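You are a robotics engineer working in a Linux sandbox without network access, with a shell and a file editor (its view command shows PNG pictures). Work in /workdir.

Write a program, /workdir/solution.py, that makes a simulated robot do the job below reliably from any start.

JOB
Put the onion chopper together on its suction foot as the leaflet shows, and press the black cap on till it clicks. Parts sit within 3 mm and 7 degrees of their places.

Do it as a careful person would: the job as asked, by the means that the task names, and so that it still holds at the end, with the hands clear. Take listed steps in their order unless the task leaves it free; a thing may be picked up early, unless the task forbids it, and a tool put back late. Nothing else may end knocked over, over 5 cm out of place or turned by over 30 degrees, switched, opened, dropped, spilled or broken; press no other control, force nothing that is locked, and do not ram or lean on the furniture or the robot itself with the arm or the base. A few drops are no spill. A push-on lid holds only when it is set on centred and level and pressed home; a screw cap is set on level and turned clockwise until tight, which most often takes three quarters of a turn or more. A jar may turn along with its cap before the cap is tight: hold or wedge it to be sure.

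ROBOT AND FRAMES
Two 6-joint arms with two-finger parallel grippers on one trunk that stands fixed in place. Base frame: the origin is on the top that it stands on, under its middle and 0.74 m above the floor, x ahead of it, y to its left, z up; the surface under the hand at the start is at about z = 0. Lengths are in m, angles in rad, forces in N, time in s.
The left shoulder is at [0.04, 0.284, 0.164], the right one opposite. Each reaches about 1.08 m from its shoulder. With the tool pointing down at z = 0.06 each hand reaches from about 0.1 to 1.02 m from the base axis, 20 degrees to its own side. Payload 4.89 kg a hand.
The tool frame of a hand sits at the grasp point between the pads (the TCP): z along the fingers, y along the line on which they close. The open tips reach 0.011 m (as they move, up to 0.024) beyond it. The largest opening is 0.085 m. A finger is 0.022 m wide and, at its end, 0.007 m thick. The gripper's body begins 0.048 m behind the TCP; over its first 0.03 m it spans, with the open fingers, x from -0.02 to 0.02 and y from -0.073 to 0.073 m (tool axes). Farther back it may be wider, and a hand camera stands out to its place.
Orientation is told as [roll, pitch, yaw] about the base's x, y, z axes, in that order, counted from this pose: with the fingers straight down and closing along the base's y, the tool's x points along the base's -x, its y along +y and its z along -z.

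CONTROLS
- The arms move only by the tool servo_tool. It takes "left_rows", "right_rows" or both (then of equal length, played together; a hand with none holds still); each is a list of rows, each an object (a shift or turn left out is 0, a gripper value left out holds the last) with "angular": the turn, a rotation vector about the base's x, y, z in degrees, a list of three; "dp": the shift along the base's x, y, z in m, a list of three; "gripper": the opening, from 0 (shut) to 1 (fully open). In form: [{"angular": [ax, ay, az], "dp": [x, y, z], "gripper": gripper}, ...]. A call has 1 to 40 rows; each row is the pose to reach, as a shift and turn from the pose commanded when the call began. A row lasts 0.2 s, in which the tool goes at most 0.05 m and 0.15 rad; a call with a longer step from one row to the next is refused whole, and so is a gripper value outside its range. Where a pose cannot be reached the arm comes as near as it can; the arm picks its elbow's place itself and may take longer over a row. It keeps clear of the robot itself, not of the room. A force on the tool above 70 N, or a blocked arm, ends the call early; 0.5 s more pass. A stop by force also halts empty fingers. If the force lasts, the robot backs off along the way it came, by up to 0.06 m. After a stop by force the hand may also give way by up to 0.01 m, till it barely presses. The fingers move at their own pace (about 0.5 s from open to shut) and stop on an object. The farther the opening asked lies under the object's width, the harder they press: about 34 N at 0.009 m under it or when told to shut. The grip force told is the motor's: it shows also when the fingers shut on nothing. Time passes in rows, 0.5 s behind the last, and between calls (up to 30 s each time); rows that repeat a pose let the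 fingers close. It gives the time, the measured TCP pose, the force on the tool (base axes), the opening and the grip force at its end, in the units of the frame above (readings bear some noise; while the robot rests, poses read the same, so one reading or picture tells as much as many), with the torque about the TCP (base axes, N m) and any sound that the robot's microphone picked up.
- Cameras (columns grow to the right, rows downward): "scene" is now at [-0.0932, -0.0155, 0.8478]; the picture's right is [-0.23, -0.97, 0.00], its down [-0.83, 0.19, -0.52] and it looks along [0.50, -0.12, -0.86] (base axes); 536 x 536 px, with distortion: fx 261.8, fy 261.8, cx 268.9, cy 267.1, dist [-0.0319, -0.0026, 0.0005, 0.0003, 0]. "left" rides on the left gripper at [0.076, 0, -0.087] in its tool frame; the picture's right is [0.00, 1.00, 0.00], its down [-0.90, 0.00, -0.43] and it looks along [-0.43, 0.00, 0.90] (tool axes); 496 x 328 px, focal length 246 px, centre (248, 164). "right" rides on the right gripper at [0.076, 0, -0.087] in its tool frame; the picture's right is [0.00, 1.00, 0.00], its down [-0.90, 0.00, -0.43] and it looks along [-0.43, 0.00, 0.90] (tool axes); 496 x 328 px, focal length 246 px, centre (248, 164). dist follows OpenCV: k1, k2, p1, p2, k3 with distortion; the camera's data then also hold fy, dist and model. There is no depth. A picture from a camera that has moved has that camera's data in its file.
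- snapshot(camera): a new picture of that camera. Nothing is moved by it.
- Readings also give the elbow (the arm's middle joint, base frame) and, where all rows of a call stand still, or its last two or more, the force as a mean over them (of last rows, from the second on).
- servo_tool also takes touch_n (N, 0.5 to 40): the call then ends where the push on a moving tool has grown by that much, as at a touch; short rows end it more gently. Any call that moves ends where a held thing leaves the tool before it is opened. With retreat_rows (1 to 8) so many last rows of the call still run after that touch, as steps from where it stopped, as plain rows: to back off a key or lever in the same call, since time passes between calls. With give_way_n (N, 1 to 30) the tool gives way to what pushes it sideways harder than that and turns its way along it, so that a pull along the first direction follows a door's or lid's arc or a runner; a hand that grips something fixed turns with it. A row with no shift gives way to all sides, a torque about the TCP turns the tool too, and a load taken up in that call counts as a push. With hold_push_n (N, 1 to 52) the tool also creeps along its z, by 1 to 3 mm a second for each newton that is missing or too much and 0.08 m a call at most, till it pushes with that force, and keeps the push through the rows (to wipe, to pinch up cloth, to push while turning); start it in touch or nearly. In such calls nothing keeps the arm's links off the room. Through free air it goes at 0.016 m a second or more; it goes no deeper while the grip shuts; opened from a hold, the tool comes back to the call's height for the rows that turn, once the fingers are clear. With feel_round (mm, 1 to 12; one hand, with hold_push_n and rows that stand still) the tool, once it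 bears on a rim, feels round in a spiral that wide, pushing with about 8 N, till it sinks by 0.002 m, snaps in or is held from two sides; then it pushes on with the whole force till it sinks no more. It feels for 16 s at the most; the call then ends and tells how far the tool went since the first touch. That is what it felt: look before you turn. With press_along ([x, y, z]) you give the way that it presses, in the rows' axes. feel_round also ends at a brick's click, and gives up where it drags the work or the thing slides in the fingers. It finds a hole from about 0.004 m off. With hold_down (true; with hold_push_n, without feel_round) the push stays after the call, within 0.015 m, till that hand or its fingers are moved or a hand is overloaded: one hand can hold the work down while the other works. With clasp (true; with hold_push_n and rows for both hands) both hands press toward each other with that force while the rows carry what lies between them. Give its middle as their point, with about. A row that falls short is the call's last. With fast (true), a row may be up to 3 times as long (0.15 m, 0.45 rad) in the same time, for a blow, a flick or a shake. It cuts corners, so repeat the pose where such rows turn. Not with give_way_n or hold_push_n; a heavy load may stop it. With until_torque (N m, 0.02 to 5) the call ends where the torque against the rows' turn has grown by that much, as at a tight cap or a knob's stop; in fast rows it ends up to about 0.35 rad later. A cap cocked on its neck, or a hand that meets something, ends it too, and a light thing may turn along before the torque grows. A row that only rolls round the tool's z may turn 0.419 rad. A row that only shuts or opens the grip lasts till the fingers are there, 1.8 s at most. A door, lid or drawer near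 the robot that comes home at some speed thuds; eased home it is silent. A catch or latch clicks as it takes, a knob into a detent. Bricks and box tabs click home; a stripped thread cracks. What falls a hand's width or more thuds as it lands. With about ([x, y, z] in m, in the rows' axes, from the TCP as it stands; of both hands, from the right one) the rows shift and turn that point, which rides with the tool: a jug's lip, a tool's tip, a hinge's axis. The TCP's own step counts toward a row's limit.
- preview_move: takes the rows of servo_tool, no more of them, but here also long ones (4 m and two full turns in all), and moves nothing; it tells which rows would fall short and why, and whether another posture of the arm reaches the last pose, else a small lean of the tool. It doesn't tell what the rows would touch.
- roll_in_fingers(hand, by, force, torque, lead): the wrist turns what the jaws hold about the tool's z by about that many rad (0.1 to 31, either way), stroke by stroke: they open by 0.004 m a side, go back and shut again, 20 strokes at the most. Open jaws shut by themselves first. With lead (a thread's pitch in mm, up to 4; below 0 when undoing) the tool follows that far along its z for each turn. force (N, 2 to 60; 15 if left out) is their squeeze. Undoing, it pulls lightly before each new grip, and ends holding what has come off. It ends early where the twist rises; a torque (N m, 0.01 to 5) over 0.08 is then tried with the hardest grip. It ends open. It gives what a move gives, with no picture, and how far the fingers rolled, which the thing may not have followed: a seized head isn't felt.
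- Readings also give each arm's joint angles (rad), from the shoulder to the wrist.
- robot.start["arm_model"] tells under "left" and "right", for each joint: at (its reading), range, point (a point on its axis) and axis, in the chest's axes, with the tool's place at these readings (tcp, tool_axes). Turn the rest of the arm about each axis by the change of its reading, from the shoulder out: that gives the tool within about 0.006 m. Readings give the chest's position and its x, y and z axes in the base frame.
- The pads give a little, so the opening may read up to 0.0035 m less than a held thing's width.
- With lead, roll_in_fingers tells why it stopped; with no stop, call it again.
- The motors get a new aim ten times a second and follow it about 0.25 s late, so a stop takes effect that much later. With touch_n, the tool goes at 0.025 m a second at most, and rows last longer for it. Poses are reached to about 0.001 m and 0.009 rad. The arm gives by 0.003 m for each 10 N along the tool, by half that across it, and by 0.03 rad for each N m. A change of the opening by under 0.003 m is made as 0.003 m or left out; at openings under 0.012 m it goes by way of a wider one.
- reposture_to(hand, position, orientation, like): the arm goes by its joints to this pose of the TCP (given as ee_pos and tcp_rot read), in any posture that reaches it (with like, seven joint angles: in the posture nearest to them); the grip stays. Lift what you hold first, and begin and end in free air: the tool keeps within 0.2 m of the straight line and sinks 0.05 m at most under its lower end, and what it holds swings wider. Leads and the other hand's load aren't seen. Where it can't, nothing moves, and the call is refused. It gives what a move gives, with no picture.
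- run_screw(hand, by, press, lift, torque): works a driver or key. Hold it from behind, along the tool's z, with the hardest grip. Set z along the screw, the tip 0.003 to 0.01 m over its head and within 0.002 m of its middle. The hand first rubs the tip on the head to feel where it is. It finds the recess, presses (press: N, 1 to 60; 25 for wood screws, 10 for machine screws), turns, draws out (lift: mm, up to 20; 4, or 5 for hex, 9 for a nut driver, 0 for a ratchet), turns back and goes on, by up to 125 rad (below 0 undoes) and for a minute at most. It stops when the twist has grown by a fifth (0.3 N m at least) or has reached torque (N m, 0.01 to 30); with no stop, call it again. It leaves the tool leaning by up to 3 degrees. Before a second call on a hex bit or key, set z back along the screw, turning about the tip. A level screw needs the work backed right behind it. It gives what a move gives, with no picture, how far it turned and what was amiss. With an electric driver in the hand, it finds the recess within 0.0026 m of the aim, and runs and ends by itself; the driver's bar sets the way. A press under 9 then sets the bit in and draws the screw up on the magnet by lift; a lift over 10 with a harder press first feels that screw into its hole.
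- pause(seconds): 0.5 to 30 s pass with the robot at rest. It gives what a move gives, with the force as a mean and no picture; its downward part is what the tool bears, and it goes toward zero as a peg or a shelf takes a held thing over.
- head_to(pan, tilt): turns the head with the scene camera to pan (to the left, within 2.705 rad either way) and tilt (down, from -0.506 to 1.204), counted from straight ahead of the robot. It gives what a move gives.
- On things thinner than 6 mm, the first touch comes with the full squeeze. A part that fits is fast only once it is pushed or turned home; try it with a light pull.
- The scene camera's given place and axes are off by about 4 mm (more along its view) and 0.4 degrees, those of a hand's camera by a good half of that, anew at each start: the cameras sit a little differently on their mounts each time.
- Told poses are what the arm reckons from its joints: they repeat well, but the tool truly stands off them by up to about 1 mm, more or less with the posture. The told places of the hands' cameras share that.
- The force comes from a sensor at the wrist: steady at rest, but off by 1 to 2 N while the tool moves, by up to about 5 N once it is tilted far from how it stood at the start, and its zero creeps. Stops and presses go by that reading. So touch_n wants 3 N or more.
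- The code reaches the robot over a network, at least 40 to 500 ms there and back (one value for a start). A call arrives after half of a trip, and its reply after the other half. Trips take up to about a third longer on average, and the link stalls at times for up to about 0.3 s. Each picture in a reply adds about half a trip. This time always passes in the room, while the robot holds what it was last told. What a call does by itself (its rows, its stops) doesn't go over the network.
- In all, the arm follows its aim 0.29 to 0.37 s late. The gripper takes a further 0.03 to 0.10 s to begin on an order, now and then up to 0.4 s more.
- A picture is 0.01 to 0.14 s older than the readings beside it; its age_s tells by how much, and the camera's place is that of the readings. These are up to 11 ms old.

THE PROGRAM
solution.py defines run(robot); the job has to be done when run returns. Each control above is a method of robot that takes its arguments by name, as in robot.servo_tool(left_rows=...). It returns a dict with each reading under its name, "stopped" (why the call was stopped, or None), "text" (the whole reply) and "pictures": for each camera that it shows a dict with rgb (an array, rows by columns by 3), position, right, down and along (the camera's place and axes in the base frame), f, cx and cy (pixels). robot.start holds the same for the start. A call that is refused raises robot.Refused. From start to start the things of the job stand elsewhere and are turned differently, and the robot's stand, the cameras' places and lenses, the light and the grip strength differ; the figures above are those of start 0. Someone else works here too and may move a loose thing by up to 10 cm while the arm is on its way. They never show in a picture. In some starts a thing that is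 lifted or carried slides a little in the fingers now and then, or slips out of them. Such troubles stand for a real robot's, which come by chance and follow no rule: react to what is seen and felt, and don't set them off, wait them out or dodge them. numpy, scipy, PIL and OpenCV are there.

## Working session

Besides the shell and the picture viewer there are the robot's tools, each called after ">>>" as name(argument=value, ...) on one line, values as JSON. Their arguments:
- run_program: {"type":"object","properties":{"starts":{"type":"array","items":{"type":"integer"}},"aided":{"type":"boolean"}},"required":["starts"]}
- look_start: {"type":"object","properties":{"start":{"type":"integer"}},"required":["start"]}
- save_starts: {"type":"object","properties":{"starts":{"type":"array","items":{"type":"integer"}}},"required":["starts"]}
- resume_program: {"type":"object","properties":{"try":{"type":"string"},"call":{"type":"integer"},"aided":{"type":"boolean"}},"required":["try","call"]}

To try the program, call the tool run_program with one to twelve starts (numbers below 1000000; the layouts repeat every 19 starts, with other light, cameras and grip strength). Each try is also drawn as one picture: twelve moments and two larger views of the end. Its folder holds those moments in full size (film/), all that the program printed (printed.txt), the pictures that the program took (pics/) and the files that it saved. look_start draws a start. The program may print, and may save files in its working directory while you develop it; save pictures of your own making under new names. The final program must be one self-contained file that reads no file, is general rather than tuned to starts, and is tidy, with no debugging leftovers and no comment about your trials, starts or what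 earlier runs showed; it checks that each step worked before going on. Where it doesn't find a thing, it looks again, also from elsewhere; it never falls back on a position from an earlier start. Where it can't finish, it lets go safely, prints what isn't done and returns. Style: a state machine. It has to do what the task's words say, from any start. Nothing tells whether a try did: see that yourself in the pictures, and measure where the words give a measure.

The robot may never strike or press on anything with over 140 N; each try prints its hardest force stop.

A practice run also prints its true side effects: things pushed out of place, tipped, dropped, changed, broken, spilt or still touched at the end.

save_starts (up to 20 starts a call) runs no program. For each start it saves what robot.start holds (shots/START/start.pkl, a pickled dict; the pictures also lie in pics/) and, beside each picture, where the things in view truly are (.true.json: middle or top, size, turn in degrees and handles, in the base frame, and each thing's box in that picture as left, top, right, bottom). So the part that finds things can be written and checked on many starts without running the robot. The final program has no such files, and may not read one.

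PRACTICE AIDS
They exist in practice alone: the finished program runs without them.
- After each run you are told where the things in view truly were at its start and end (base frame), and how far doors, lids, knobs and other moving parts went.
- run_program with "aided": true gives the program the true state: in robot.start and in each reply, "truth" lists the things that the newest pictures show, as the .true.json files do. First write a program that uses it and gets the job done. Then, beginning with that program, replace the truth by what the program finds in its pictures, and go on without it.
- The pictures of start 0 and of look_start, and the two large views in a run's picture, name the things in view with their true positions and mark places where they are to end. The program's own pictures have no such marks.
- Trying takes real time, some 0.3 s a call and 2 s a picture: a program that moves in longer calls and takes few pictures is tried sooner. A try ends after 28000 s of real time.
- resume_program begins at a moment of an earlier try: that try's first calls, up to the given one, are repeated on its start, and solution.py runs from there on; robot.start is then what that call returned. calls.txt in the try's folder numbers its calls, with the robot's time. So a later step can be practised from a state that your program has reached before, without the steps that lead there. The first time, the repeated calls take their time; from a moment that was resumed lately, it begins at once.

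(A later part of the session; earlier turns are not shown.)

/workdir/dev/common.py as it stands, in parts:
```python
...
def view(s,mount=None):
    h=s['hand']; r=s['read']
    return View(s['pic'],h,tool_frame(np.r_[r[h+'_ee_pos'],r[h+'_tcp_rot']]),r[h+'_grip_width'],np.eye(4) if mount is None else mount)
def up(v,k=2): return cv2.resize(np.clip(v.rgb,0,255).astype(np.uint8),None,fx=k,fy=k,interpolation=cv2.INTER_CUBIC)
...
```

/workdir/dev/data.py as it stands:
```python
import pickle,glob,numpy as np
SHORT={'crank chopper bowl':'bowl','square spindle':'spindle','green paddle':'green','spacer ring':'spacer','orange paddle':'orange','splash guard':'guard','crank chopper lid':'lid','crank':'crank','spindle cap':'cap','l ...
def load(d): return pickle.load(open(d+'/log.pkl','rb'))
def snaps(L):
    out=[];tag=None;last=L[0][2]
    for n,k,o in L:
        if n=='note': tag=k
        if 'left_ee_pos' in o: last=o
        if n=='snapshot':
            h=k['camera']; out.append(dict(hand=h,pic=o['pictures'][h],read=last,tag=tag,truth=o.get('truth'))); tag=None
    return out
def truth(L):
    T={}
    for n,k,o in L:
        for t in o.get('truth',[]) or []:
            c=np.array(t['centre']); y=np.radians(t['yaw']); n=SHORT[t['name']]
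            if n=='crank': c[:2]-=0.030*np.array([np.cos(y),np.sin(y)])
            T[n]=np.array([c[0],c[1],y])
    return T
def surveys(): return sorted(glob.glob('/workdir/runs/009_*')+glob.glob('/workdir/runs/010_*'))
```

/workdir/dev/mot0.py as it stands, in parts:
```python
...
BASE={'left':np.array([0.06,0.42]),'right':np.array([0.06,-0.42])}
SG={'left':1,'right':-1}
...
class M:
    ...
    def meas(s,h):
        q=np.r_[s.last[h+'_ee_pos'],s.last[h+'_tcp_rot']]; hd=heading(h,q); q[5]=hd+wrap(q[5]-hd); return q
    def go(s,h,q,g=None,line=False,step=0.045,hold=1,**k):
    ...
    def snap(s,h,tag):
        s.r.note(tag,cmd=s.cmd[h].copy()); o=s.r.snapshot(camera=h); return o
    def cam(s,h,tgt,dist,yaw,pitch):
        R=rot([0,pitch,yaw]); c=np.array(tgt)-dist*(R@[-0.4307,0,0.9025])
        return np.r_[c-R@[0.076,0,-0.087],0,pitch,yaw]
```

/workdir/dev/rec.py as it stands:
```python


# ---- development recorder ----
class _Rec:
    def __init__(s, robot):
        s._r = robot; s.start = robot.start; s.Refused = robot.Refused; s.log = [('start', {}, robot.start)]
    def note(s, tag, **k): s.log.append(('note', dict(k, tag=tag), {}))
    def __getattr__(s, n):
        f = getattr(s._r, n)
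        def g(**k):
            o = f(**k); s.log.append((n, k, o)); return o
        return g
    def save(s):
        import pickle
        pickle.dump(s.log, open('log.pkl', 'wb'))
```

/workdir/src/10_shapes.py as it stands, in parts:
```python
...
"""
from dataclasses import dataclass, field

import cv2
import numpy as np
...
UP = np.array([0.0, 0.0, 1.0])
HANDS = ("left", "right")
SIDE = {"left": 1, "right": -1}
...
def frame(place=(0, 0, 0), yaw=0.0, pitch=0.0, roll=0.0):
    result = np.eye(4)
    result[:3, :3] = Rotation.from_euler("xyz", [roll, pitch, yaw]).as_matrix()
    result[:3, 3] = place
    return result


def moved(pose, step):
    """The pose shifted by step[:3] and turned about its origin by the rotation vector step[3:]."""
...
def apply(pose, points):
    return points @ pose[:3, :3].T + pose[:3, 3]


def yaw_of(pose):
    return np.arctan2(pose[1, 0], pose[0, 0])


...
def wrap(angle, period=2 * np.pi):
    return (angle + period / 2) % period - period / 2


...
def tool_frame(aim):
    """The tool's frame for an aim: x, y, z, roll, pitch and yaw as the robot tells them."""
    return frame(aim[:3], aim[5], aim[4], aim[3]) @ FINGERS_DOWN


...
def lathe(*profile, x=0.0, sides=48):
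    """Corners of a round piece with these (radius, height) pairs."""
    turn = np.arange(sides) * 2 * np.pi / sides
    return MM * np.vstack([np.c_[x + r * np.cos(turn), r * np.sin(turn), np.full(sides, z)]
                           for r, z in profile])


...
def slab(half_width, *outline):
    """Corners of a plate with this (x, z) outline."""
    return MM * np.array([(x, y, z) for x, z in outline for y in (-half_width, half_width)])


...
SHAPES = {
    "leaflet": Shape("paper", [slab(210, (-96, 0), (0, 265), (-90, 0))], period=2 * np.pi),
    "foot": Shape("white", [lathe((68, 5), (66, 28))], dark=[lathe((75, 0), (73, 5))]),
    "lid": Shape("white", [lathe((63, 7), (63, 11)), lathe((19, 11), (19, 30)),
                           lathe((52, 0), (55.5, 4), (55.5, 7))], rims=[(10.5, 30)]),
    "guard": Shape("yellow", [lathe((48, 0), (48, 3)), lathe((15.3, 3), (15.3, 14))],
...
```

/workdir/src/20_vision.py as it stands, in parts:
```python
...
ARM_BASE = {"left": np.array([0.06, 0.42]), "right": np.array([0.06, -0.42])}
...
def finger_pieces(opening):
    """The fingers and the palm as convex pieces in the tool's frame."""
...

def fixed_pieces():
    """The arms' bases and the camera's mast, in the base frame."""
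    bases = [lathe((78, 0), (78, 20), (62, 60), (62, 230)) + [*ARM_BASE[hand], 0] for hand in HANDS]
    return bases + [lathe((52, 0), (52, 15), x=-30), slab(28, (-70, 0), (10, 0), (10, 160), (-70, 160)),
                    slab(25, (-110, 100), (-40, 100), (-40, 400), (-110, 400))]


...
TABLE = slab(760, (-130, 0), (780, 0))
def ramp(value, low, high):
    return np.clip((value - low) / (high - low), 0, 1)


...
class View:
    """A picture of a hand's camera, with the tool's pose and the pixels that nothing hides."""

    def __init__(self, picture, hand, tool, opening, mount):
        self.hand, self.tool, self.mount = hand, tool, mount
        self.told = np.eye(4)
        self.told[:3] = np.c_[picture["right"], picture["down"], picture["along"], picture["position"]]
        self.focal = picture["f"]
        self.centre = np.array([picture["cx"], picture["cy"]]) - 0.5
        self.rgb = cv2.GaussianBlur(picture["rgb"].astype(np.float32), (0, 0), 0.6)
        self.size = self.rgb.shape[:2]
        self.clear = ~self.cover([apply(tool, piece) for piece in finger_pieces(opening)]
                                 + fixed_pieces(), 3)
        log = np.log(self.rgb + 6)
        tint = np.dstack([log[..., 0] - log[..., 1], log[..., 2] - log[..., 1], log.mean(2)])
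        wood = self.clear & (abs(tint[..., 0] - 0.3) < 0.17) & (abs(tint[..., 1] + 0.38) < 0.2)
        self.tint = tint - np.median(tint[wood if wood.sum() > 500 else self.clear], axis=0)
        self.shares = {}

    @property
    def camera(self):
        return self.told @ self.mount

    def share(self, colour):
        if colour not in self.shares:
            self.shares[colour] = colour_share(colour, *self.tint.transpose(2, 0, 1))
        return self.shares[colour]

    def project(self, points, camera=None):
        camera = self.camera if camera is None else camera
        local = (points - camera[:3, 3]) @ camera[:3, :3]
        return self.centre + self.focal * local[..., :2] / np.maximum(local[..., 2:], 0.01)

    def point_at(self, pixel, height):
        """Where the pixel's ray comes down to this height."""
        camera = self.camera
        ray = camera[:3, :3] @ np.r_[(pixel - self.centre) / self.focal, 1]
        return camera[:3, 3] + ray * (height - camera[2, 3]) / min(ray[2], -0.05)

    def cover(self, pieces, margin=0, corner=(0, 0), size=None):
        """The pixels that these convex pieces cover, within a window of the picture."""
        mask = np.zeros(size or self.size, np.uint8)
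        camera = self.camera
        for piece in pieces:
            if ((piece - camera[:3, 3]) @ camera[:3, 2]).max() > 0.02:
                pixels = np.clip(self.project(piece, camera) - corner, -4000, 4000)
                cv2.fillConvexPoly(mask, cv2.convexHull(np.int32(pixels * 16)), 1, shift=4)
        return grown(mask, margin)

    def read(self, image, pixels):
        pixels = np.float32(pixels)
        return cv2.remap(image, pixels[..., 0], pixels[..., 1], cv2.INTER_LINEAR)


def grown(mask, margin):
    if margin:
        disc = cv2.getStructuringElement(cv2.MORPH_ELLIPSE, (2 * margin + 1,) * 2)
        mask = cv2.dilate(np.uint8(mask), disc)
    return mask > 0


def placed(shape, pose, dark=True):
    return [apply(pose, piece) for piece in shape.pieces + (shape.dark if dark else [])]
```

```bash
cd /workdir; python3 - <<'EOF'
import re
s=open('src/10_shapes.py').read()
s=s.replace('[slab(210, (-96, 0), (0, 265), (-90, 0))]','[slab(210, (-96, 0), (58, 266), (96, 0))]')
open('src/10_shapes.py','w').write(s)
s=open('src/20_vision.py').read()
a=s.index('def fixed_pieces'); b=s.index('# ----',a)
s=s[:a]+'''def robot_pieces(reading):
    """The camera's mast and each arm's base, shoulder and upper arm, in the base frame."""
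    pieces = [lathe((50, 0), (50, 25), (35, 115)), slab(24, (-70, 60), (78, 60), (78, 118), (-70, 118)),
              slab(30, (-110, 60), (-25, 60), (-60, 500), (-140, 500))]
    ball = lathe((30, -60), (62, -30), (62, 30), (30, 60), sides=12)
    for hand in HANDS:
        base = np.r_[ARM_BASE[hand], 0]
        heading = -SIDE[hand] * reading[hand + "_joint angles"][0]
        inward = SIDE[hand] * np.array([np.sin(heading), -np.cos(heading), 0])
        shoulder, elbow = base + 0.164 * UP, np.array(reading[hand + "_elbow"])
        pieces += [lathe((78, 0), (78, 20), (62, 60), (62, 230), sides=24) + base,
                   np.vstack([ball + shoulder, ball + shoulder + 0.15 * inward]),
                   np.vstack([ball + shoulder + 0.137 * inward, ball + elbow + 0.13 * inward])]
    return pieces


'''+s[b:]
s=s.replace('''    def __init__(self, picture, hand, tool, opening, mount):
        self.hand, self.tool, self.mount = hand, tool, mount
''','''    def __init__(self, picture, hand, reading, mount):
        self.hand, self.mount = hand, mount
        self.tool = tool_frame(np.r_[reading[hand + "_ee_pos"], reading[hand + "_tcp_rot"]])
''').replace('''        self.clear = ~self.cover([apply(tool, piece) for piece in finger_pieces(opening)]
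                                 + fixed_pieces(), 3)
''','''        fingers = [apply(self.tool, piece) for piece in finger_pieces(reading[hand + "_grip_width"])]
        self.clear = ~self.cover(fingers + robot_pieces(reading), 3)
''').replace('if ((piece - camera[:3, 3]) @ camera[:3, 2]).max() > 0.02:','if ((piece - camera[:3, 3]) @ camera[:3, 2]).max() > 0.02:')
s=s.replace('''            if ((piece - camera[:3, 3]) @ camera[:3, 2]).max() > 0.02:
                pixels = np.clip(self.project(piece, camera) - corner, -4000, 4000)
''','''            piece = in_front(piece, camera)
            if len(piece):
                pixels = np.clip(self.project(piece, camera) - corner, -20000, 20000)
''').replace('''def grown(mask, margin):''','''def in_front(piece, camera):
    """The part of a convex piece that lies in front of the camera."""
    depth = (piece - camera[:3, 3]) @ camera[:3, 2] - 0.015
    if depth.min() >= 0:
        return piece
    front, back = depth > 0, depth <= 0
    share = depth[front, None] / (depth[front, None] - depth[back])
    cut = piece[front, None] + share[..., None] * (piece[back] - piece[front, None])
    return np.vstack([piece[front], cut.reshape(-1, 3)])


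def grown(mask, margin):''')
open('src/20_vision.py','w').write(s)
s=open('dev/common.py').read()
s=s.replace("return View(s['pic'],h,tool_frame(np.r_[r[h+'_ee_pos'],r[h+'_tcp_rot']]),r[h+'_grip_width'],","return View(s['pic'],h,r,")
open('dev/common.py','w').write(s)
EOF
cat > src/30_find.py <<'EOF'


# ---------------------------------------------------------------------------------------------
# Finding a thing: match its drawn shape against the pixels of its colour
# ---------------------------------------------------------------------------------------------

class Search:
    """The evidence that one picture holds for one shape; 0 where the picture is blocked."""

    def __init__(self, view, shape, others):
        self.view, self.shape = view, shape
        self.open = view.clear & view.cover([TABLE]) & ~view.cover(others, 2)
        self.evidence = np.float32((view.share(shape.colour) - 0.5) * self.open)
        self.black = np.float32((view.share("black") - 0.5) * self.open)

    def stencil(self, pose):
        """Weights that sum to +1 inside the shape and -1 on a band round it, and their corner."""
        pixels = self.view.project(np.vstack(placed(self.shape, pose)))
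        band = int(np.clip(0.07 * np.ptp(pixels, axis=0).min() + 1, 2, 6))
        corner = np.int32(np.maximum(pixels.min(0) - band - 2, -250))
        width, height = np.int32(np.minimum(pixels.max(0) + band + 3, 750)) - corner
        if min(width, height) < 5:
            return None
        window = dict(corner=corner, size=(height, width))
        black = self.view.cover([apply(pose, piece) for piece in self.shape.dark], **window)
        body = self.view.cover(placed(self.shape, pose, dark=False), **window)
        if self.shape.colour == "red":
            body &= ~black
        if body.sum() < 12:
            return None
        edge = body & grown(~body, band + 1)
        around = grown(body, band) & ~body
        weights = (body / body.sum() + edge / max(edge.sum(), 1)) / 2 - around / max(around.sum(), 1)
        return np.float32(weights), corner

    def slide(self, pose, reach):
        """The best match within so many pixels, and the pose moved there."""
        stencil = self.stencil(pose)
        if stencil is None:
            return 0.0, pose
        weights, corner = stencil
        window = crop(self.evidence, corner - reach, np.array(weights.shape[::-1]) + 2 * reach)
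        _, score, _, best = cv2.minMaxLoc(cv2.matchTemplate(window, weights, cv2.TM_CCORR))
        middle = np.vstack(placed(self.shape, pose)).mean(0)
        pixel = self.view.project(middle) + best - reach
        return score, moved(pose, self.view.point_at(pixel, middle[2]) - middle)

    def rate(self, pose):
        """The match at this pose, and the share of the shape that the picture shows."""
        stencil = self.stencil(pose)
        if stencil is None:
            return 0.0, 0.0
        weights, corner = stencil
        size = weights.shape[::-1]
        shown = (abs(weights) * crop(np.float32(self.open), corner, size)).sum() / 2
        return (weights * crop(self.evidence, corner, size)).sum(), shown

    def candidates(self, rests):
        """The best matches among these resting poses, tried on every tile that has the colour."""
        tile, found = 56, []
        middle = np.vstack(self.shape.pieces).mean(0)
        least = -0.2 if self.shape.colour == "clear" else 0.0
        for top in range(0, self.view.size[0], tile):
            for left in range(0, self.view.size[1], tile):
                window = np.s_[top:top + tile, left:left + tile]
                rows, columns = np.nonzero((self.evidence[window] > least) & self.open[window])
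                if len(rows) < 12:
                    continue
                pixel = np.array([left + columns.mean(), top + rows.mean()])
                tries = []
                for rest in rests:
                    point = apply(rest, middle)
                    tries.append(self.slide(moved(rest, self.view.point_at(pixel, point[2]) - point), 40))
                found += sorted(tries, key=lambda match: -match[0])[:2]
        best = sorted(found, key=lambda match: -match[0])[:6]
        return [self.slide(self.slide(pose, 20)[1], 8)[1] for score, pose in best if score > 0.1]


def crop(image, corner, size):
    shift = np.float32([[1, 0, -corner[0]], [0, 1, -corner[1]]])
    return cv2.warpAffine(image, shift, (int(size[0]), int(size[1])), flags=cv2.INTER_NEAREST)


def match(searches, pose):
    """How well a pose fits in all pictures together: 1 at best, about 0 on bare wood."""
    score, shown = np.sum([search.rate(pose) for search in searches], axis=0)
    return score / (shown + 0.15)


def climb(searches, pose, turns):
    """Moves a pose over the table, and turns it, while the match grows."""
    score = match(searches, pose)
    size = np.ptp(np.vstack(searches[0].shape.pieces), axis=0).max()
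    for step in (0.008, 0.004, 0.002, 0.001):
        steps = [(step, 0, 0), (0, step, 0)] + [(0, 0, 0, 0, 0, 2 * step / size)] * turns
        for _ in range(12):
            tries = [moved(pose, sign * np.array(way)) for way in steps for sign in (-1, 1)]
            scores = [match(searches, other) for other in tries]
            if max(scores) <= score:
                break
            score, pose = max(scores), tries[int(np.argmax(scores))]
    return score, pose


def upright_rests(name):
    if name == "leaflet":
        return [frame(yaw=yaw) for yaw in np.arange(-0.6, 0.61, 0.15)]
    period = SHAPES[name].period
    return [frame(yaw=yaw) for yaw in np.arange(0, period or 0.1, np.pi / 12 if period > 2 else 0.4)]


def find(name, views, others, rests=None):
    """The best match for a thing and its pose; others are pieces that are known to be elsewhere."""
    searches = [Search(view, SHAPES[name], others) for view in views]
    poses = [pose for search in searches for pose in search.candidates(rests or upright_rests(name))]
    poses.sort(key=lambda pose: -match(searches, pose))
    results = [climb(searches, pose, SHAPES[name].period > 0) for pose in poses[:2]]
    return max(results, key=lambda result: result[0], default=(0.0, None))
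EOF
cat > dev/t3.py <<'EOF'
from common import *
import time
def one(d):
    L=load(d);T=truth(L);V=[view(s) for s in snaps(L)[:6]]
    others=[];out=d[-2:]+' ';t0=time.time();P={}
    for n in SHAPES:
        sc,p=find(n,V,others)
        if p is None: out+=f'{n} NONE | '; continue
        others+=placed(SHAPES[n],p); P[n]=p
        if n in T:
            e=np.linalg.norm(p[:2,3]-T[n][:2])*1000; per=SHAPES[n].period
            ey=np.degrees(wrap(yaw_of(p)-T[n][2]-(np.pi/2 if n=='leaflet' else 0),per)) if per else 0
            out+=f'{n[:3]} {sc:.2f} {e:.0f}'+(f' {ey:.0f}' if per else '')+('!!!' if e>8 else '')+'|'
        else: out+=f'{n[:3]} {sc:.2f} {p[0,3]:.2f},{p[1,3]:.2f}|'
    return out+f'{time.time()-t0:.0f}s'
if __name__=='__main__':
    from multiprocessing import Pool
    cv2.setNumThreads(1)
    D=surveys()
    if len(sys.argv)>1: D=[d for d in D if d[-2:] in sys.argv[1:]]
    for o in Pool(2).imap(one,D): print(o,flush=True)
EOF
OMP_NUM_THREADS=1 python3 dev/t3.py
```

```text
19 lea 0.77 2 -0|foo 0.82 0.37,-0.15|lid 0.73 3|gua 0.78 5|gre 0.69 2 -0|ora 0.64 1 1|spa 0.62 1|cra 0.57 5 0|spi 0.66 2 13|cap 0.78 281!!!|bow 0.42 1|13s
20 lea 0.76 3 0|foo 0.84 0.37,-0.10|lid 0.90 2|gua 0.85 3|gre 0.72 3 -0|ora 0.74 3 0|spa 0.63 3|cra 0.71 2 -1|spi 0.68 3 1|cap 0.46 1|bow 0.39 2|13s
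21 lea 0.76 4 -0|foo 0.81 0.27,-0.15|lid 0.82 6|gua 0.79 5|gre 0.63 4 -1|ora 0.64 3 0|spa 0.57 5|cra 0.57 7 -2|spi 0.54 4 -1|cap 0.48 5|bow 0.41 805!!!|12s
22 lea 0.72 5 0|foo 0.83 0.37,-0.15|lid 0.85 4|gua 0.84 3|gre 0.54 5 0|ora 0.65 1 0|spa 0.52 2|cra 0.57 7 2|spi 0.71 5 -16|cap 0.45 7|bow 0.51 3|13s
23 lea 0.75 3 0|foo 0.80 0.37,-0.05|lid 0.79 3|gua 0.73 2|gre 0.57 2 3|ora 0.61 3 1|spa 0.51 3|cra 0.58 3 -2|spi 0.62 4 -43|cap 0.64 262!!!|bow 0.49 3|13s
24 lea 0.75 2 -0|foo 0.82 0.37,-0.05|lid 0.80 3|gua 0.77 5|gre 0.58 2 -1|ora 0.61 2 -0|spa 0.55 2|cra 0.54 7 -6|spi 0.70 2 17|cap 0.82 205!!!|bow 0.41 2|14s
25 lea 0.78 1 -1|foo 0.84 0.32,-0.05|lid 0.85 1|gua 0.78 4|gre 0.72 1 0|ora 0.68 2 -0|spa 0.62 1|cra 0.65 2 -1|spi 0.70 1 23|cap 0.50 3|bow 0.37 598!!!|12s
26 lea 0.79 2 -0|foo 0.84 0.37,-0.05|lid 0.88 4|gua 0.83 4|gre 0.77 2 1|ora 0.71 2 0|spa 0.60 2|cra 0.73 3 -0|spi 0.68 3 -9|cap 0.59 3|bow 0.46 4|12s
27 lea 0.79 2 0|foo 0.82 0.37,-0.05|lid 0.86 1|gua 0.79 3|gre 0.61 4 0|ora 0.65 3 1|spa 0.59 1|cra 0.63 2 0|spi 0.72 1 -11|cap 0.87 140!!!|bow 0.46 417!!!|12s
28 lea 0.75 4 0|foo 0.82 0.37,-0.05|lid 0.73 5|gua 0.73 2|gre 0.70 4 0|ora 0.60 4 -0|spa 0.55 3|cra 0.52 3 5|spi 0.53 4 -15|cap 0.60 274!!!|bow 0.45 597!!!|14s
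29 lea 0.80 2 0|foo 0.82 0.27,-0.05|lid 0.84 1|gua 0.82 1|gre 0.76 2 0|ora 0.67 447 -71!!!|spa 0.63 3|cra 0.69 1 -1|spi 0.63 6 17|cap 0.52 4|bow 0.50 945!!!|13s
30 lea 0.77 0 0|foo 0.83 0.37,-0.05|lid 0.84 2|gua 0.86 1|gre 0.79 1 -0|ora 0.73 1 -0|spa 0.65 1|cra 0.68 1 1|spi 0.72 1 -8|cap 0.75 714!!!|bow 0.47 1|13s
31 lea 0.75 1 -0|foo 0.84 0.27,-0.10|lid 0.85 1|gua 0.85 1|gre 0.55 2 1|ora 0.60 1 -0|spa 0.57 0|cra 0.63 1 0|spi 0.63 1 16|cap 0.53 1|bow 0.48 1|13s
32 lea 0.80 1 -0|foo 0.81 0.37,-0.05|lid 0.88 1|gua 0.80 1|gre 0.74 2 0|ora 0.67 2 0|spa 0.62 2|cra 0.66 3 1|spi 0.62 1 -12|cap 0.50 1|bow 0.46 2|13s
33 lea 0.81 1 -0|foo 0.84 0.37,-0.05|lid 0.82 3|gua 0.81 6|gre 0.73 2 -0|ora 0.70 0 2|spa 0.59 1|cra 0.61 3 1|spi 0.66 1 16|cap 0.56 4|bow 0.45 548!!!|12s
34 lea 0.77 1 -0|foo 0.82 0.37,-0.05|lid 0.88 2|gua 0.73 1|gre 0.76 0 -1|ora 0.74 1 1|spa 0.62 1|cra 0.66 1 0|spi 0.72 1 11|cap 0.79 302!!!|bow 0.54 1|12s
35 lea 0.75 1 0|foo 0.79 0.37,-0.00|lid 0.84 1|gua 0.86 2|gre 0.56 3 1|ora 0.68 4 1|spa 0.53 1|cra 0.64 0 -0|spi 0.61 3 9|cap 0.55 804!!!|bow 0.37 2|13s
36 lea 0.75 2 -0|foo 0.82 0.32,-0.20|lid 0.80 4|gua 0.55 3|gre 0.60 2 1|ora 0.60 2 1|spa 0.54 0|cra 0.68 3 1|spi 0.60 1 -8|cap 0.54 1|bow 0.37 1|12s
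37 lea 0.79 1 -0|foo 0.85 0.37,-0.05|lid 0.86 4|gua 0.82 3|gre 0.78 4 -0|ora 0.62 4 -1|spa 0.62 5|cra 0.70 3 -0|spi 0.67 4 14|cap 0.52 3|bow 0.56 4|12s
```

```bash
cd /workdir; python3 - <<'EOF'
s=open('src/30_find.py').read()
a=s.index('    def rate(self'); b=s.index('    def candidates')
s=s[:a]+'''    def rate(self, pose):
        """The contrast between the shape and its surround, and how much of both the picture shows."""
        stencil = self.stencil(pose)
        if stencil is None:
            return 0.0, 0.0
        weights, corner = stencil
        size = weights.shape[::-1]
        seen, sums = weights * crop(np.float32(self.open), corner, size), weights * crop(self.evidence, corner, size)
        inside, outside = seen[weights > 0].sum(), -seen[weights < 0].sum()
        if min(inside, outside) < 0.2:
            return 0.0, 0.0
        return sums[weights > 0].sum() / inside + sums[weights < 0].sum() / outside, inside * outside

'''+s[b:]
s=s.replace('''    score, shown = np.sum([search.rate(pose) for search in searches], axis=0)
    return score / (shown + 0.15)''','''    contrast, shown = np.transpose([search.rate(pose) for search in searches])
    return contrast @ shown / (shown.sum() + 0.2)''')
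s=s.replace('''        self.black = np.float32((view.share("black") - 0.5) * self.open)
''','')
s=s.replace('view.clear & view.cover([TABLE]) &','view.clear & view.table &')
open('src/30_find.py','w').write(s)
s=open('src/20_vision.py').read()
s=s.replace('''        self.shares = {}
''','''        self.table = self.cover([TABLE])
        wood = self.clear & self.table & (np.hypot(self.tint[..., 0], self.tint[..., 1]) < 0.09)
        _, labels, boxes, _ = cv2.connectedComponentsWithStats(np.uint8(~grown(~wood, 2)))
        large = np.isin(labels, 1 + np.nonzero(boxes[1:, 4] > 0.2 * boxes[1:, 4].max(initial=0))[0])
        if large.any():
            hull = cv2.convexHull(np.int32(np.argwhere(large)[:, ::-1]))
            self.table &= grown(cv2.fillConvexPoly(np.zeros(self.size, np.uint8), hull, 1), 4)
        self.shares = {}
''')
open('src/20_vision.py','w').write(s)
s=open('dev/t3.py').read()
s=s.replace("('!!!' if e>8 else '')","(f'!!!{p[:2,3].round(2)}' if e>8 else '')")
s=s.replace("    return out+","    return out if '!!!' in out or 'NONE' in out or len(sys.argv)>1 else d[-2:]+' ok'\n    return out+")
open('dev/t3.py','w').write(s)
EOF
OMP_NUM_THREADS=1 python3 dev/t3.py
```

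```text
19 lea 0.26 26 7!!![ 0.67 -0.23]|foo 0.81 0.37,-0.15|lid 0.78 5|gua 0.78 5|gre 0.68 2 -0|ora 0.63 1 -1|spa 0.61 1|cra 0.56 6 -5|spi 0.65 2 13|cap 0.49 2|bow 0.40 1|
20 ok
21 ok
22 lea 0.20 91 -0!!![ 0.69 -0.11]|foo 0.81 0.37,-0.15|lid 0.83 4|gua 0.79 3|gre 0.54 5 1|ora 0.64 1 0|spa 0.51 2|cra 0.59 2 -3|spi 0.69 5 -16|cap 0.47 6|bow 0.48 4|
23 ok
24 lea 0.20 289 4!!![ 0.4  -0.11]|foo 0.31 0.63,0.14|lid 0.18 251!!![ 0.65 -0.18]|gua 0.72 2|gre 0.60 1 -1|ora 0.60 2 -0|spa 0.59 2|cra 0.51 6 -6|spi 0.70 2 18|cap 0.47 3|bow 0.26 2|
25 ok
26 ok
27 ok
28 ok
29 ok
30 lea 0.26 58 0!!![0.68 0.11]|foo 0.84 0.37,-0.05|lid 0.82 2|gua 0.84 1|gre 0.79 1 -0|ora 0.72 1 -0|spa 0.64 1|cra 0.68 1 1|spi 0.72 1 -8|cap 0.52 3|bow 0.43 1|
31 lea 0.20 294 14!!![ 0.33 -0.26]|foo 0.39 0.37,0.13|lid 0.29 310!!![ 0.57 -0.  ]|guard NONE | gre 0.54 2 1|ora 0.59 1 -0|spa 0.59 0|cra 0.63 1 0|spi 0.62 1 16|cap 0.53 1|bow 0.35 3|
32 ok
33 ok
34 ok
35 lea 0.16 326 7!!![ 0.41 -0.07]|foo 0.26 0.67,-0.09|lid 0.22 425!!![0.66 0.24]|gua 0.84 2|gre 0.58 5 -0|ora 0.67 4 1|spa 0.53 2|cra 0.69 2 -0|spi 0.59 3 9|cap 0.50 1|bow 0.30 5|
36 ok
37 ok
```

```bash
cd /workdir; python3 - <<'EOF'
s=open('src/20_vision.py').read()
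a=s.index('        self.table = self.cover([TABLE])'); b=s.index('    @property')
s=s[:a]+'''        self.shares = {}

    @cached_property
    def table(self):
        """The pixels within the outline of the wooden top."""
        wood = self.clear & self.cover([TABLE]) & (np.hypot(self.tint[..., 0], self.tint[..., 1]) < 0.09)
        _, labels, boxes, _ = cv2.connectedComponentsWithStats(np.uint8(~grown(~wood, 2)))
        large = np.isin(labels, 1 + np.nonzero(boxes[1:, 4] > 0.2 * boxes[1:, 4].max(initial=0))[0])
        mask = np.zeros(self.size, np.uint8)
        if large.any():
            cv2.fillConvexPoly(mask, cv2.convexHull(np.int32(np.argwhere(large)[:, ::-1])), 1)
        return grown(mask, 4)

'''+s[b:]
open('src/20_vision.py','w').write(s)
s=open('src/10_shapes.py').read()
s=s.replace('from dataclasses import dataclass, field\n','from dataclasses import dataclass, field\nfrom functools import cached_property\n')
open('src/10_shapes.py','w').write(s)
s=open('src/30_find.py').read()
s=s.replace('''        self.open = view.clear & view.table & ~view.cover(others, 2)
''','''        field_of_search = view.cover([TABLE]) if shape.colour == "paper" else view.table
        self.open = view.clear & field_of_search & ~view.cover(others, 2)
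''')
open('src/30_find.py','w').write(s)
EOF
cat > src/40_fit.py <<'EOF'


# ---------------------------------------------------------------------------------------------
# Measuring a thing: fit its outline to the edges in the pictures
# ---------------------------------------------------------------------------------------------

def outline(view, shape, pose, others):
    """Points of the shape's outline and rims that the view shows, their image normals, and kinds."""
    pieces = shape.pieces + shape.dark
    loops = []
    for number, piece in enumerate(pieces):
        pixels = view.project(apply(pose, piece))
        loops.append((piece[cv2.convexHull(np.float32(pixels), returnPoints=False)[:, 0]], number))
    loops += [(lathe(rim), -1) for rim in shape.rims]
    blocked = np.float32(~view.clear | view.cover(others, 2))
    blocked[[0, -1]] = blocked[:, [0, -1]] = 1
    result = []
    for loop, number in loops:
        loop = np.vstack([loop, loop[:1]])
        run = np.r_[0, np.linalg.norm(np.diff(view.project(apply(pose, loop)), axis=0), axis=1).cumsum()]
        at = np.linspace(0, run[-1], int(np.clip(run[-1] / 2, 12, 400)), endpoint=False)
        points = np.transpose([np.interp(at, run, loop[:, axis]) for axis in range(3)])
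        pixels = view.project(apply(pose, points))
        along = np.roll(pixels, -1, 0) - np.roll(pixels, 1, 0)
        normals = np.c_[along[:, 1], -along[:, 0]] / np.linalg.norm(along, axis=1, keepdims=True).clip(1e-6)
        normals *= np.sign(np.sum(normals * (pixels - pixels.mean(0))))
        hidden = blocked
        if number >= 0:
            rest = [apply(pose, piece) for other, piece in enumerate(pieces) if other != number]
            hidden = np.maximum(blocked, view.cover(rest))
        shown = (view.read(hidden, (pixels + 1.5 * normals)[None])[0] < 0.3) & (view.read(blocked, pixels[None])[0] < 0.3)
        shown &= (pixels > 3).all(1) & (pixels < np.array(view.size[::-1]) - 4).all(1)
        kind = 0 if number < 0 else 1 if number < len(shape.pieces) else 2
        result.append((points[shown], normals[shown], np.full(shown.sum(), kind)))
    return [np.concatenate(column) for column in zip(*result)]


def edges(view, shape, pose, others, reach):
    """Outline points, their image normals, and the edge found within so many pixels of each."""
    points, normals, kinds = outline(view, shape, pose, others)
    if not len(points):
        return points, normals, normals, np.zeros(0)
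    pixels = view.project(apply(pose, points))
    offsets = np.arange(-reach - 1, reach + 1.01, 0.5)
    lines = pixels[:, None] + offsets[:, None] * normals[:, None]
    aside = normals[:, None, ::-1] * [1, -1]

    def slope(image):
        profile = np.mean([view.read(image, lines + k * aside) for k in (-1, 0, 1)], axis=0)
        return profile[:, 2:] - profile[:, :-2]

    strength = np.linalg.norm(slope(view.rgb), axis=2)
    offsets = offsets[1:-1]
    if reach > 2:
        fall = np.where(kinds[:, None] == 2, -slope(view.share("black")), -slope(view.share(shape.colour)))
        strength = np.where(kinds[:, None] > 0, np.sqrt(strength * 80 * fall.clip(0.002)), strength)
    peak = 1 + np.argmax((strength * np.exp(-0.5 * (offsets / (1.5 * reach)) ** 2))[:, 1:-1], axis=1)
    before, top, after = [strength[np.arange(len(peak)), peak + k] for k in (-1, 0, 1)]
    fine = 0.5 * (after - before) / np.maximum(2 * top - before - after, 1e-6)
    found = pixels + (offsets[peak] + 0.5 * fine.clip(-1, 1))[:, None] * normals
    return points, normals, found, ramp(top, 1.5, 7) * (abs(fine) < 1.5)


def solve(residuals, weights, spread, start, scale):
    """Robust least squares; spread is how far each unknown is expected to lie from zero."""
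    free = np.nonzero(spread)[0]
    unknowns = start.copy()
    for _ in range(4):
        errors = residuals(unknowns)
        slopes = np.transpose([(residuals(unknowns + 1e-5 * np.eye(len(start))[k]) - errors) / 1e-5
                               for k in free])
        weighted = slopes.T * weights / (1 + (errors / scale) ** 2) ** 2
        stiffness = 1 / spread[free] ** 2
        unknowns[free] -= np.linalg.solve(weighted @ slopes + np.diag(stiffness),
                                          weighted @ errors + stiffness * unknowns[free])
    return unknowns


def misses(view, pose, found, camera=None):
    points, normals, pixels, _ = found
    return np.sum((view.project(apply(pose, points), camera) - pixels) * normals, axis=1)


def fit(views, shape, guess, spread, others=(), reaches=(7, 4, 2, 1.5), axes=np.eye(3)):
    """Refines a pose by shifts and turns along these axes; also gives the share of edges that agree."""
    def pose_for(unknowns):
        return moved(guess, np.r_[axes @ unknowns[:3], axes @ unknowns[3:]])

    unknowns = np.zeros(6)
    for reach in reaches:
        found = [edges(view, shape, pose_for(unknowns), others, reach) for view in views]
        weights = np.concatenate([each[3] for each in found])
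        if len(weights) < 12:
            return guess, 0.0

        def residuals(unknowns):
            return np.concatenate([misses(view, pose_for(unknowns), each) for view, each in zip(views, found)])

        unknowns = solve(residuals, weights, np.array(spread, float), unknowns, 0.3 + 0.4 * reach)
    return pose_for(unknowns), np.mean(weights * (abs(residuals(unknowns)) < 0.9))


def calibrate(views, shape, guess, others):
    """Finds how one camera sits on its mount, and where a round fixed thing stands in its views."""
    unknowns = np.zeros(8)
    for reach in (7, 4, 2, 1.5):
        for view in views:
            view.mount = moved(np.eye(4), unknowns[:6])
        found = [edges(view, shape, moved(guess, [*unknowns[6:], 0]), others, reach) for view in views]

        def residuals(unknowns):
            mount, pose = moved(np.eye(4), unknowns[:6]), moved(guess, [*unknowns[6:], 0])
            return np.concatenate([misses(view, pose, each, view.told @ mount)
                                   for view, each in zip(views, found)])

        weights = np.concatenate([each[3] for each in found])
        unknowns = solve(residuals, weights, np.array([0.003] * 3 + [0.004] * 3 + [0.02] * 2),
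                         unknowns, 0.3 + 0.4 * reach)
    agreement = np.mean(weights * (abs(residuals(unknowns)) < 0.9))
    return moved(np.eye(4), unknowns[:6]), moved(guess, [*unknowns[6:], 0]), agreement
EOF
OMP_NUM_THREADS=1 python3 dev/t3.py | grep -v ok
cat src/*.py > solution.py; sed -e '/^import/d; /^from/d; /^def wrap/d' dev/mot0.py | sed '1i from scipy.spatial.transform import Rotation as Rot\nimport time' >> solution.py; cat dev/rec.py >> solution.py; cat >> solution.py <<'EOF'
def run(robot):
    r=_Rec(robot); m=M(r); t0=time.time()
    for h in BASE:
        q=m.cmd[h].copy(); q[2]=0.36; m.go(h,q,g=1.0)
    def park(h):
        a=SG[h]*2.55; p=BASE[h]+0.40*np.array([np.cos(a),np.sin(a)]); o=m.go(h,[*p,0.36,0,0,heading(h,p)]); print(h,o[h+'_joint angles'])
    park('right'); foot=None
    T={t['name']:t for t in robot.start['truth']}
    for h in BASE:
        s=SG[h]
        if foot is None:
            m.go(h,[0.48,0.06,0.39,0,0.3,0]); o=m.snap(h,'survey'); v=View(o['pictures'][h],h,m.last,np.eye(4))
            lea=find('leaflet',[v],[])[1]
            sc,foot=find('foot',[v],placed(SHAPES['leaflet'],lea)); print(sc,foot[:3,3])
        F=foot[:3,3]+[0,0,0.02]; hd=heading(h,F)
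        for yaw,pitch,d in [(-1.9,0.445,0.25),(-1.9,0,0.27),(-0.6,0,0.27),(-0.6,0.2,0.4),(0.6,0.445,0.25),(0.6,0,0.27),(1.9,0,0.27),(1.9,0.445,0.25)]:
            o=m.go(h,m.cam(h,F,d,hd+yaw,pitch)); m.snap(h,'cal'); print((m.meas(h)-m.cmd[h]).round(4))
        for n,t in T.items():
            c=np.array(t['centre'])
            if n=='leaflet' or (c[1]>0)!=(h=='left'): continue
            hd=heading(h,c); top=2*c[2]
            for yaw,pitch in [(-0.8,0.1),(0.8,0.3)]:
                q=m.cam(h,[c[0],c[1],top],0.16+(0.03 if t['size'][1]>0.1 else 0),hd+yaw,pitch)
                if yaw<0: m.go(h,np.r_[q[:2],0.24,q[3:]])
                m.go(h,q); m.snap(h,n)
            m.go(h,np.r_[q[:2],0.24,q[3:]])
        if h=='left':
            m.go(h,m.cam(h,[0.02,0,0.08],0.27,-1.6,-0.5)); m.snap(h,'mast')
        park(h)
    r.snapshot(camera='scene')
    r.save()
EOF
```

```text
19 lea 0.31 14 4!!![ 0.69 -0.23]|foo 0.81 0.37,-0.15|lid 0.78 5|gua 0.78 5|gre 0.68 2 -0|ora 0.63 1 -1|spa 0.61 1|cra 0.56 6 -5|spi 0.65 2 13|cap 0.49 2|bow 0.40 1|
22 lea 0.24 21 6!!![ 0.67 -0.03]|foo 0.81 0.37,-0.15|lid 0.83 4|gua 0.79 3|gre 0.54 5 1|ora 0.64 1 0|spa 0.51 2|cra 0.59 2 -3|spi 0.69 5 -16|cap 0.47 6|bow 0.48 4|
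28 lea 0.31 60 -0!!![ 0.67 -0.11]|foo 0.81 0.37,-0.05|lid 0.76 6|gua 0.71 2|gre 0.68 4 0|ora 0.45 4 39|spa 0.54 3|cra 0.51 3 5|spi 0.51 4 -14|cap 0.46 2|bow 0.33 4|
30 lea 0.27 58 0!!![0.68 0.11]|foo 0.84 0.37,-0.05|lid 0.82 2|gua 0.84 1|gre 0.79 1 -0|ora 0.72 1 -0|spa 0.64 1|cra 0.68 1 1|spi 0.72 1 -8|cap 0.52 3|bow 0.43 1|
```

>>> run_program(starts=[7,14], aided=true)

```text
start 7: the program ran to its end; ended at 193 s after 103 calls; force stops 0; side effects: none; picture: runs/011_start7/film.png
truly, at the start (base frame, m): crank chopper bowl middle [0.448, 0.134, 0.04], turned -143.0 degrees; square spindle middle [0.183, 0.033, 0.062], turned -163.0 degrees; green paddle middle [0.272, 0.15, 0.01], turned -102.0 degrees; spacer ring middle [0.372, 0.405, 0.007], turned -87.0 degrees; orange paddle middle [0.419, 0.315, 0.01], turned 105.0 degrees; splash guard middle [0.619, -0.302, 0.007], turned 18.0 degrees; crank chopper lid middle [0.465, -0.219, 0.015], turned 79.0 degrees; crank middle [0.158, -0.145, 0.022], turned -155.0 degrees; spindle cap middle [0.328, -0.202, 0.008], turned -87.0 degrees; leaflet middle [0.678, 0.014, 0.133], turned -89.0 degrees
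truly, at the end (base frame, m): crank chopper bowl middle [0.448, 0.134, 0.04], turned -143.0 degrees; square spindle middle [0.183, 0.033, 0.062], turned -163.0 degrees; green paddle middle [0.272, 0.15, 0.01], turned -102.0 degrees; spacer ring middle [0.372, 0.405, 0.007], turned -87.0 degrees; orange paddle middle [0.419, 0.315, 0.01], turned 105.0 degrees; splash guard middle [0.619, -0.302, 0.007], turned 18.0 degrees; crank chopper lid middle [0.465, -0.219, 0.015], turned 79.0 degrees; crank middle [0.158, -0.145, 0.022], turned -155.0 degrees; spindle cap middle [0.328, -0.202, 0.008], turned -87.0 degrees
right [-2.892, -0.269, 0.0, 1.766, 1.492, 1.573, -0.005]
0.73527116 [ 3.71119109e-01 -4.93737186e-02 -4.33680869e-17]
[-0.0005  0.0003 -0.0001  0.002   0.004   0.003 ]
[-0.0002  0.0003  0.0004  0.      0.002   0.003 ]
[-0.0004  0.0004 -0.0003  0.002   0.002   0.005 ]
[ 0.      0.0005  0.0001  0.     -0.003   0.003 ]
[-0.0003  0.0004 -0.0001  0.     -0.002  -0.002 ]
[ 0.      0.0003  0.0002  0.      0.003  -0.001 ]
[ 0.0002 -0.0001  0.      0.002   0.     -0.003 ]
[-0.     -0.0001  0.0004 -0.005  -0.002  -0.007 ]
left [-2.89, -0.267, 0.0, 1.766, 1.494, 1.571, -0.005]
[-0.0004  0.0003 -0.0002 -0.002   0.002  -0.002 ]
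[-0.0004  0.0002  0.     -0.002   0.     -0.003 ]
[ 0.0003 -0.0002 -0.0005  0.     -0.002  -0.001 ]
[-0.0004 -0.0002 -0.0005 -0.002  -0.002  -0.001 ]
[-0.0003  0.0004  0.0001 -0.002  -0.002  -0.002 ]
[-0.0001 -0.0001 -0.0007 -0.005   0.     -0.002 ]
[-0.0001  0.0003 -0.0007  0.003  -0.004  -0.003 ]
[ 0.0001  0.0002 -0.0001 -0.001  -0.002   0.002 ]
right [-2.892, -0.274, 0.0, 1.772, 1.499, 1.569, -0.007]

start 14: the program ran to its end; ended at 202 s after 99 calls; force stops 0; side effects: none; picture: runs/011_start14/film.png
truly, at the start (base frame, m): crank chopper bowl middle [0.19, 0.143, 0.04], turned 124.0 degrees; square spindle middle [0.392, 0.253, 0.062], turned -9.0 degrees; green paddle middle [0.377, 0.147, 0.01], turned -52.0 degrees; spacer ring middle [0.311, 0.303, 0.007], turned -48.0 degrees; orange paddle middle [0.45, 0.381, 0.01], turned 37.0 degrees; crank chopper lid middle [0.382, -0.274, 0.015], turned 167.0 degrees; crank middle [0.24, -0.092, 0.022], turned -17.0 degrees; spindle cap middle [0.329, -0.156, 0.008], turned 140.0 degrees; leaflet middle [0.636, -0.117, 0.133], turned -78.0 degrees
truly, at the end (base frame, m): crank chopper bowl middle [0.19, 0.143, 0.04], turned 124.0 degrees; square spindle middle [0.392, 0.253, 0.062], turned -9.0 degrees; green paddle middle [0.377, 0.147, 0.01], turned -52.0 degrees; spacer ring middle [0.311, 0.303, 0.007], turned -48.0 degrees; orange paddle middle [0.465, 0.432, 0.01], turned 45.0 degrees; splash guard middle [0.334, -0.508, 0.007], turned -38.0 degrees; crank chopper lid middle [0.382, -0.274, 0.015], turned 167.0 degrees; crank middle [0.24, -0.092, 0.022], turned -17.0 degrees; spindle cap middle [0.329, -0.156, 0.008], turned 140.0 degrees
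right [-2.897, -0.274, 0.0, 1.772, 1.497, 1.566, -0.01]
0.747223 [ 3.69940278e-01 -5.09325505e-02 -4.33680869e-17]
[-0.0001  0.0002  0.0004  0.      0.002   0.0016]
[ 0.0001 -0.0004  0.0006  0.007   0.002   0.0016]
[ 0.0003  0.0002  0.      0.004   0.     -0.0004]
[-0.     -0.0004 -0.0002  0.002   0.001  -0.0014]
[ 0.0001  0.0003  0.      0.001   0.     -0.0014]
[-0.0001  0.0002  0.0003 -0.005  -0.002  -0.0034]
[-0.0002 -0.0002 -0.0001  0.003   0.002  -0.0014]
[ 0.0002  0.0001  0.0003 -0.002   0.002  -0.0034]
left [-2.896, -0.272, 0.0, 1.766, 1.492, 1.566, -0.009]
[-0.0003  0.0001 -0.0002  0.002   0.     -0.0037]
[-0.0003  0.0001  0.0008  0.003   0.      0.0003]
[ 0.0004  0.0003  0.0002  0.     -0.004   0.0023]
[-0.0001 -0.0002 -0.0003 -0.002   0.      0.0003]
[ 0.0004  0.0005  0.0001 -0.002   0.002  -0.0007]
[ 0.0001  0.0004  0.0003  0.      0.001  -0.0007]
[-0.0001  0.0005  0.0001  0.002   0.005   0.0033]
[-0.0003 -0.0002  0.0008 -0.005  -0.002  -0.0017]
right [-2.894, -0.272, 0.0, 1.77, 1.497, 1.569, -0.009]
```

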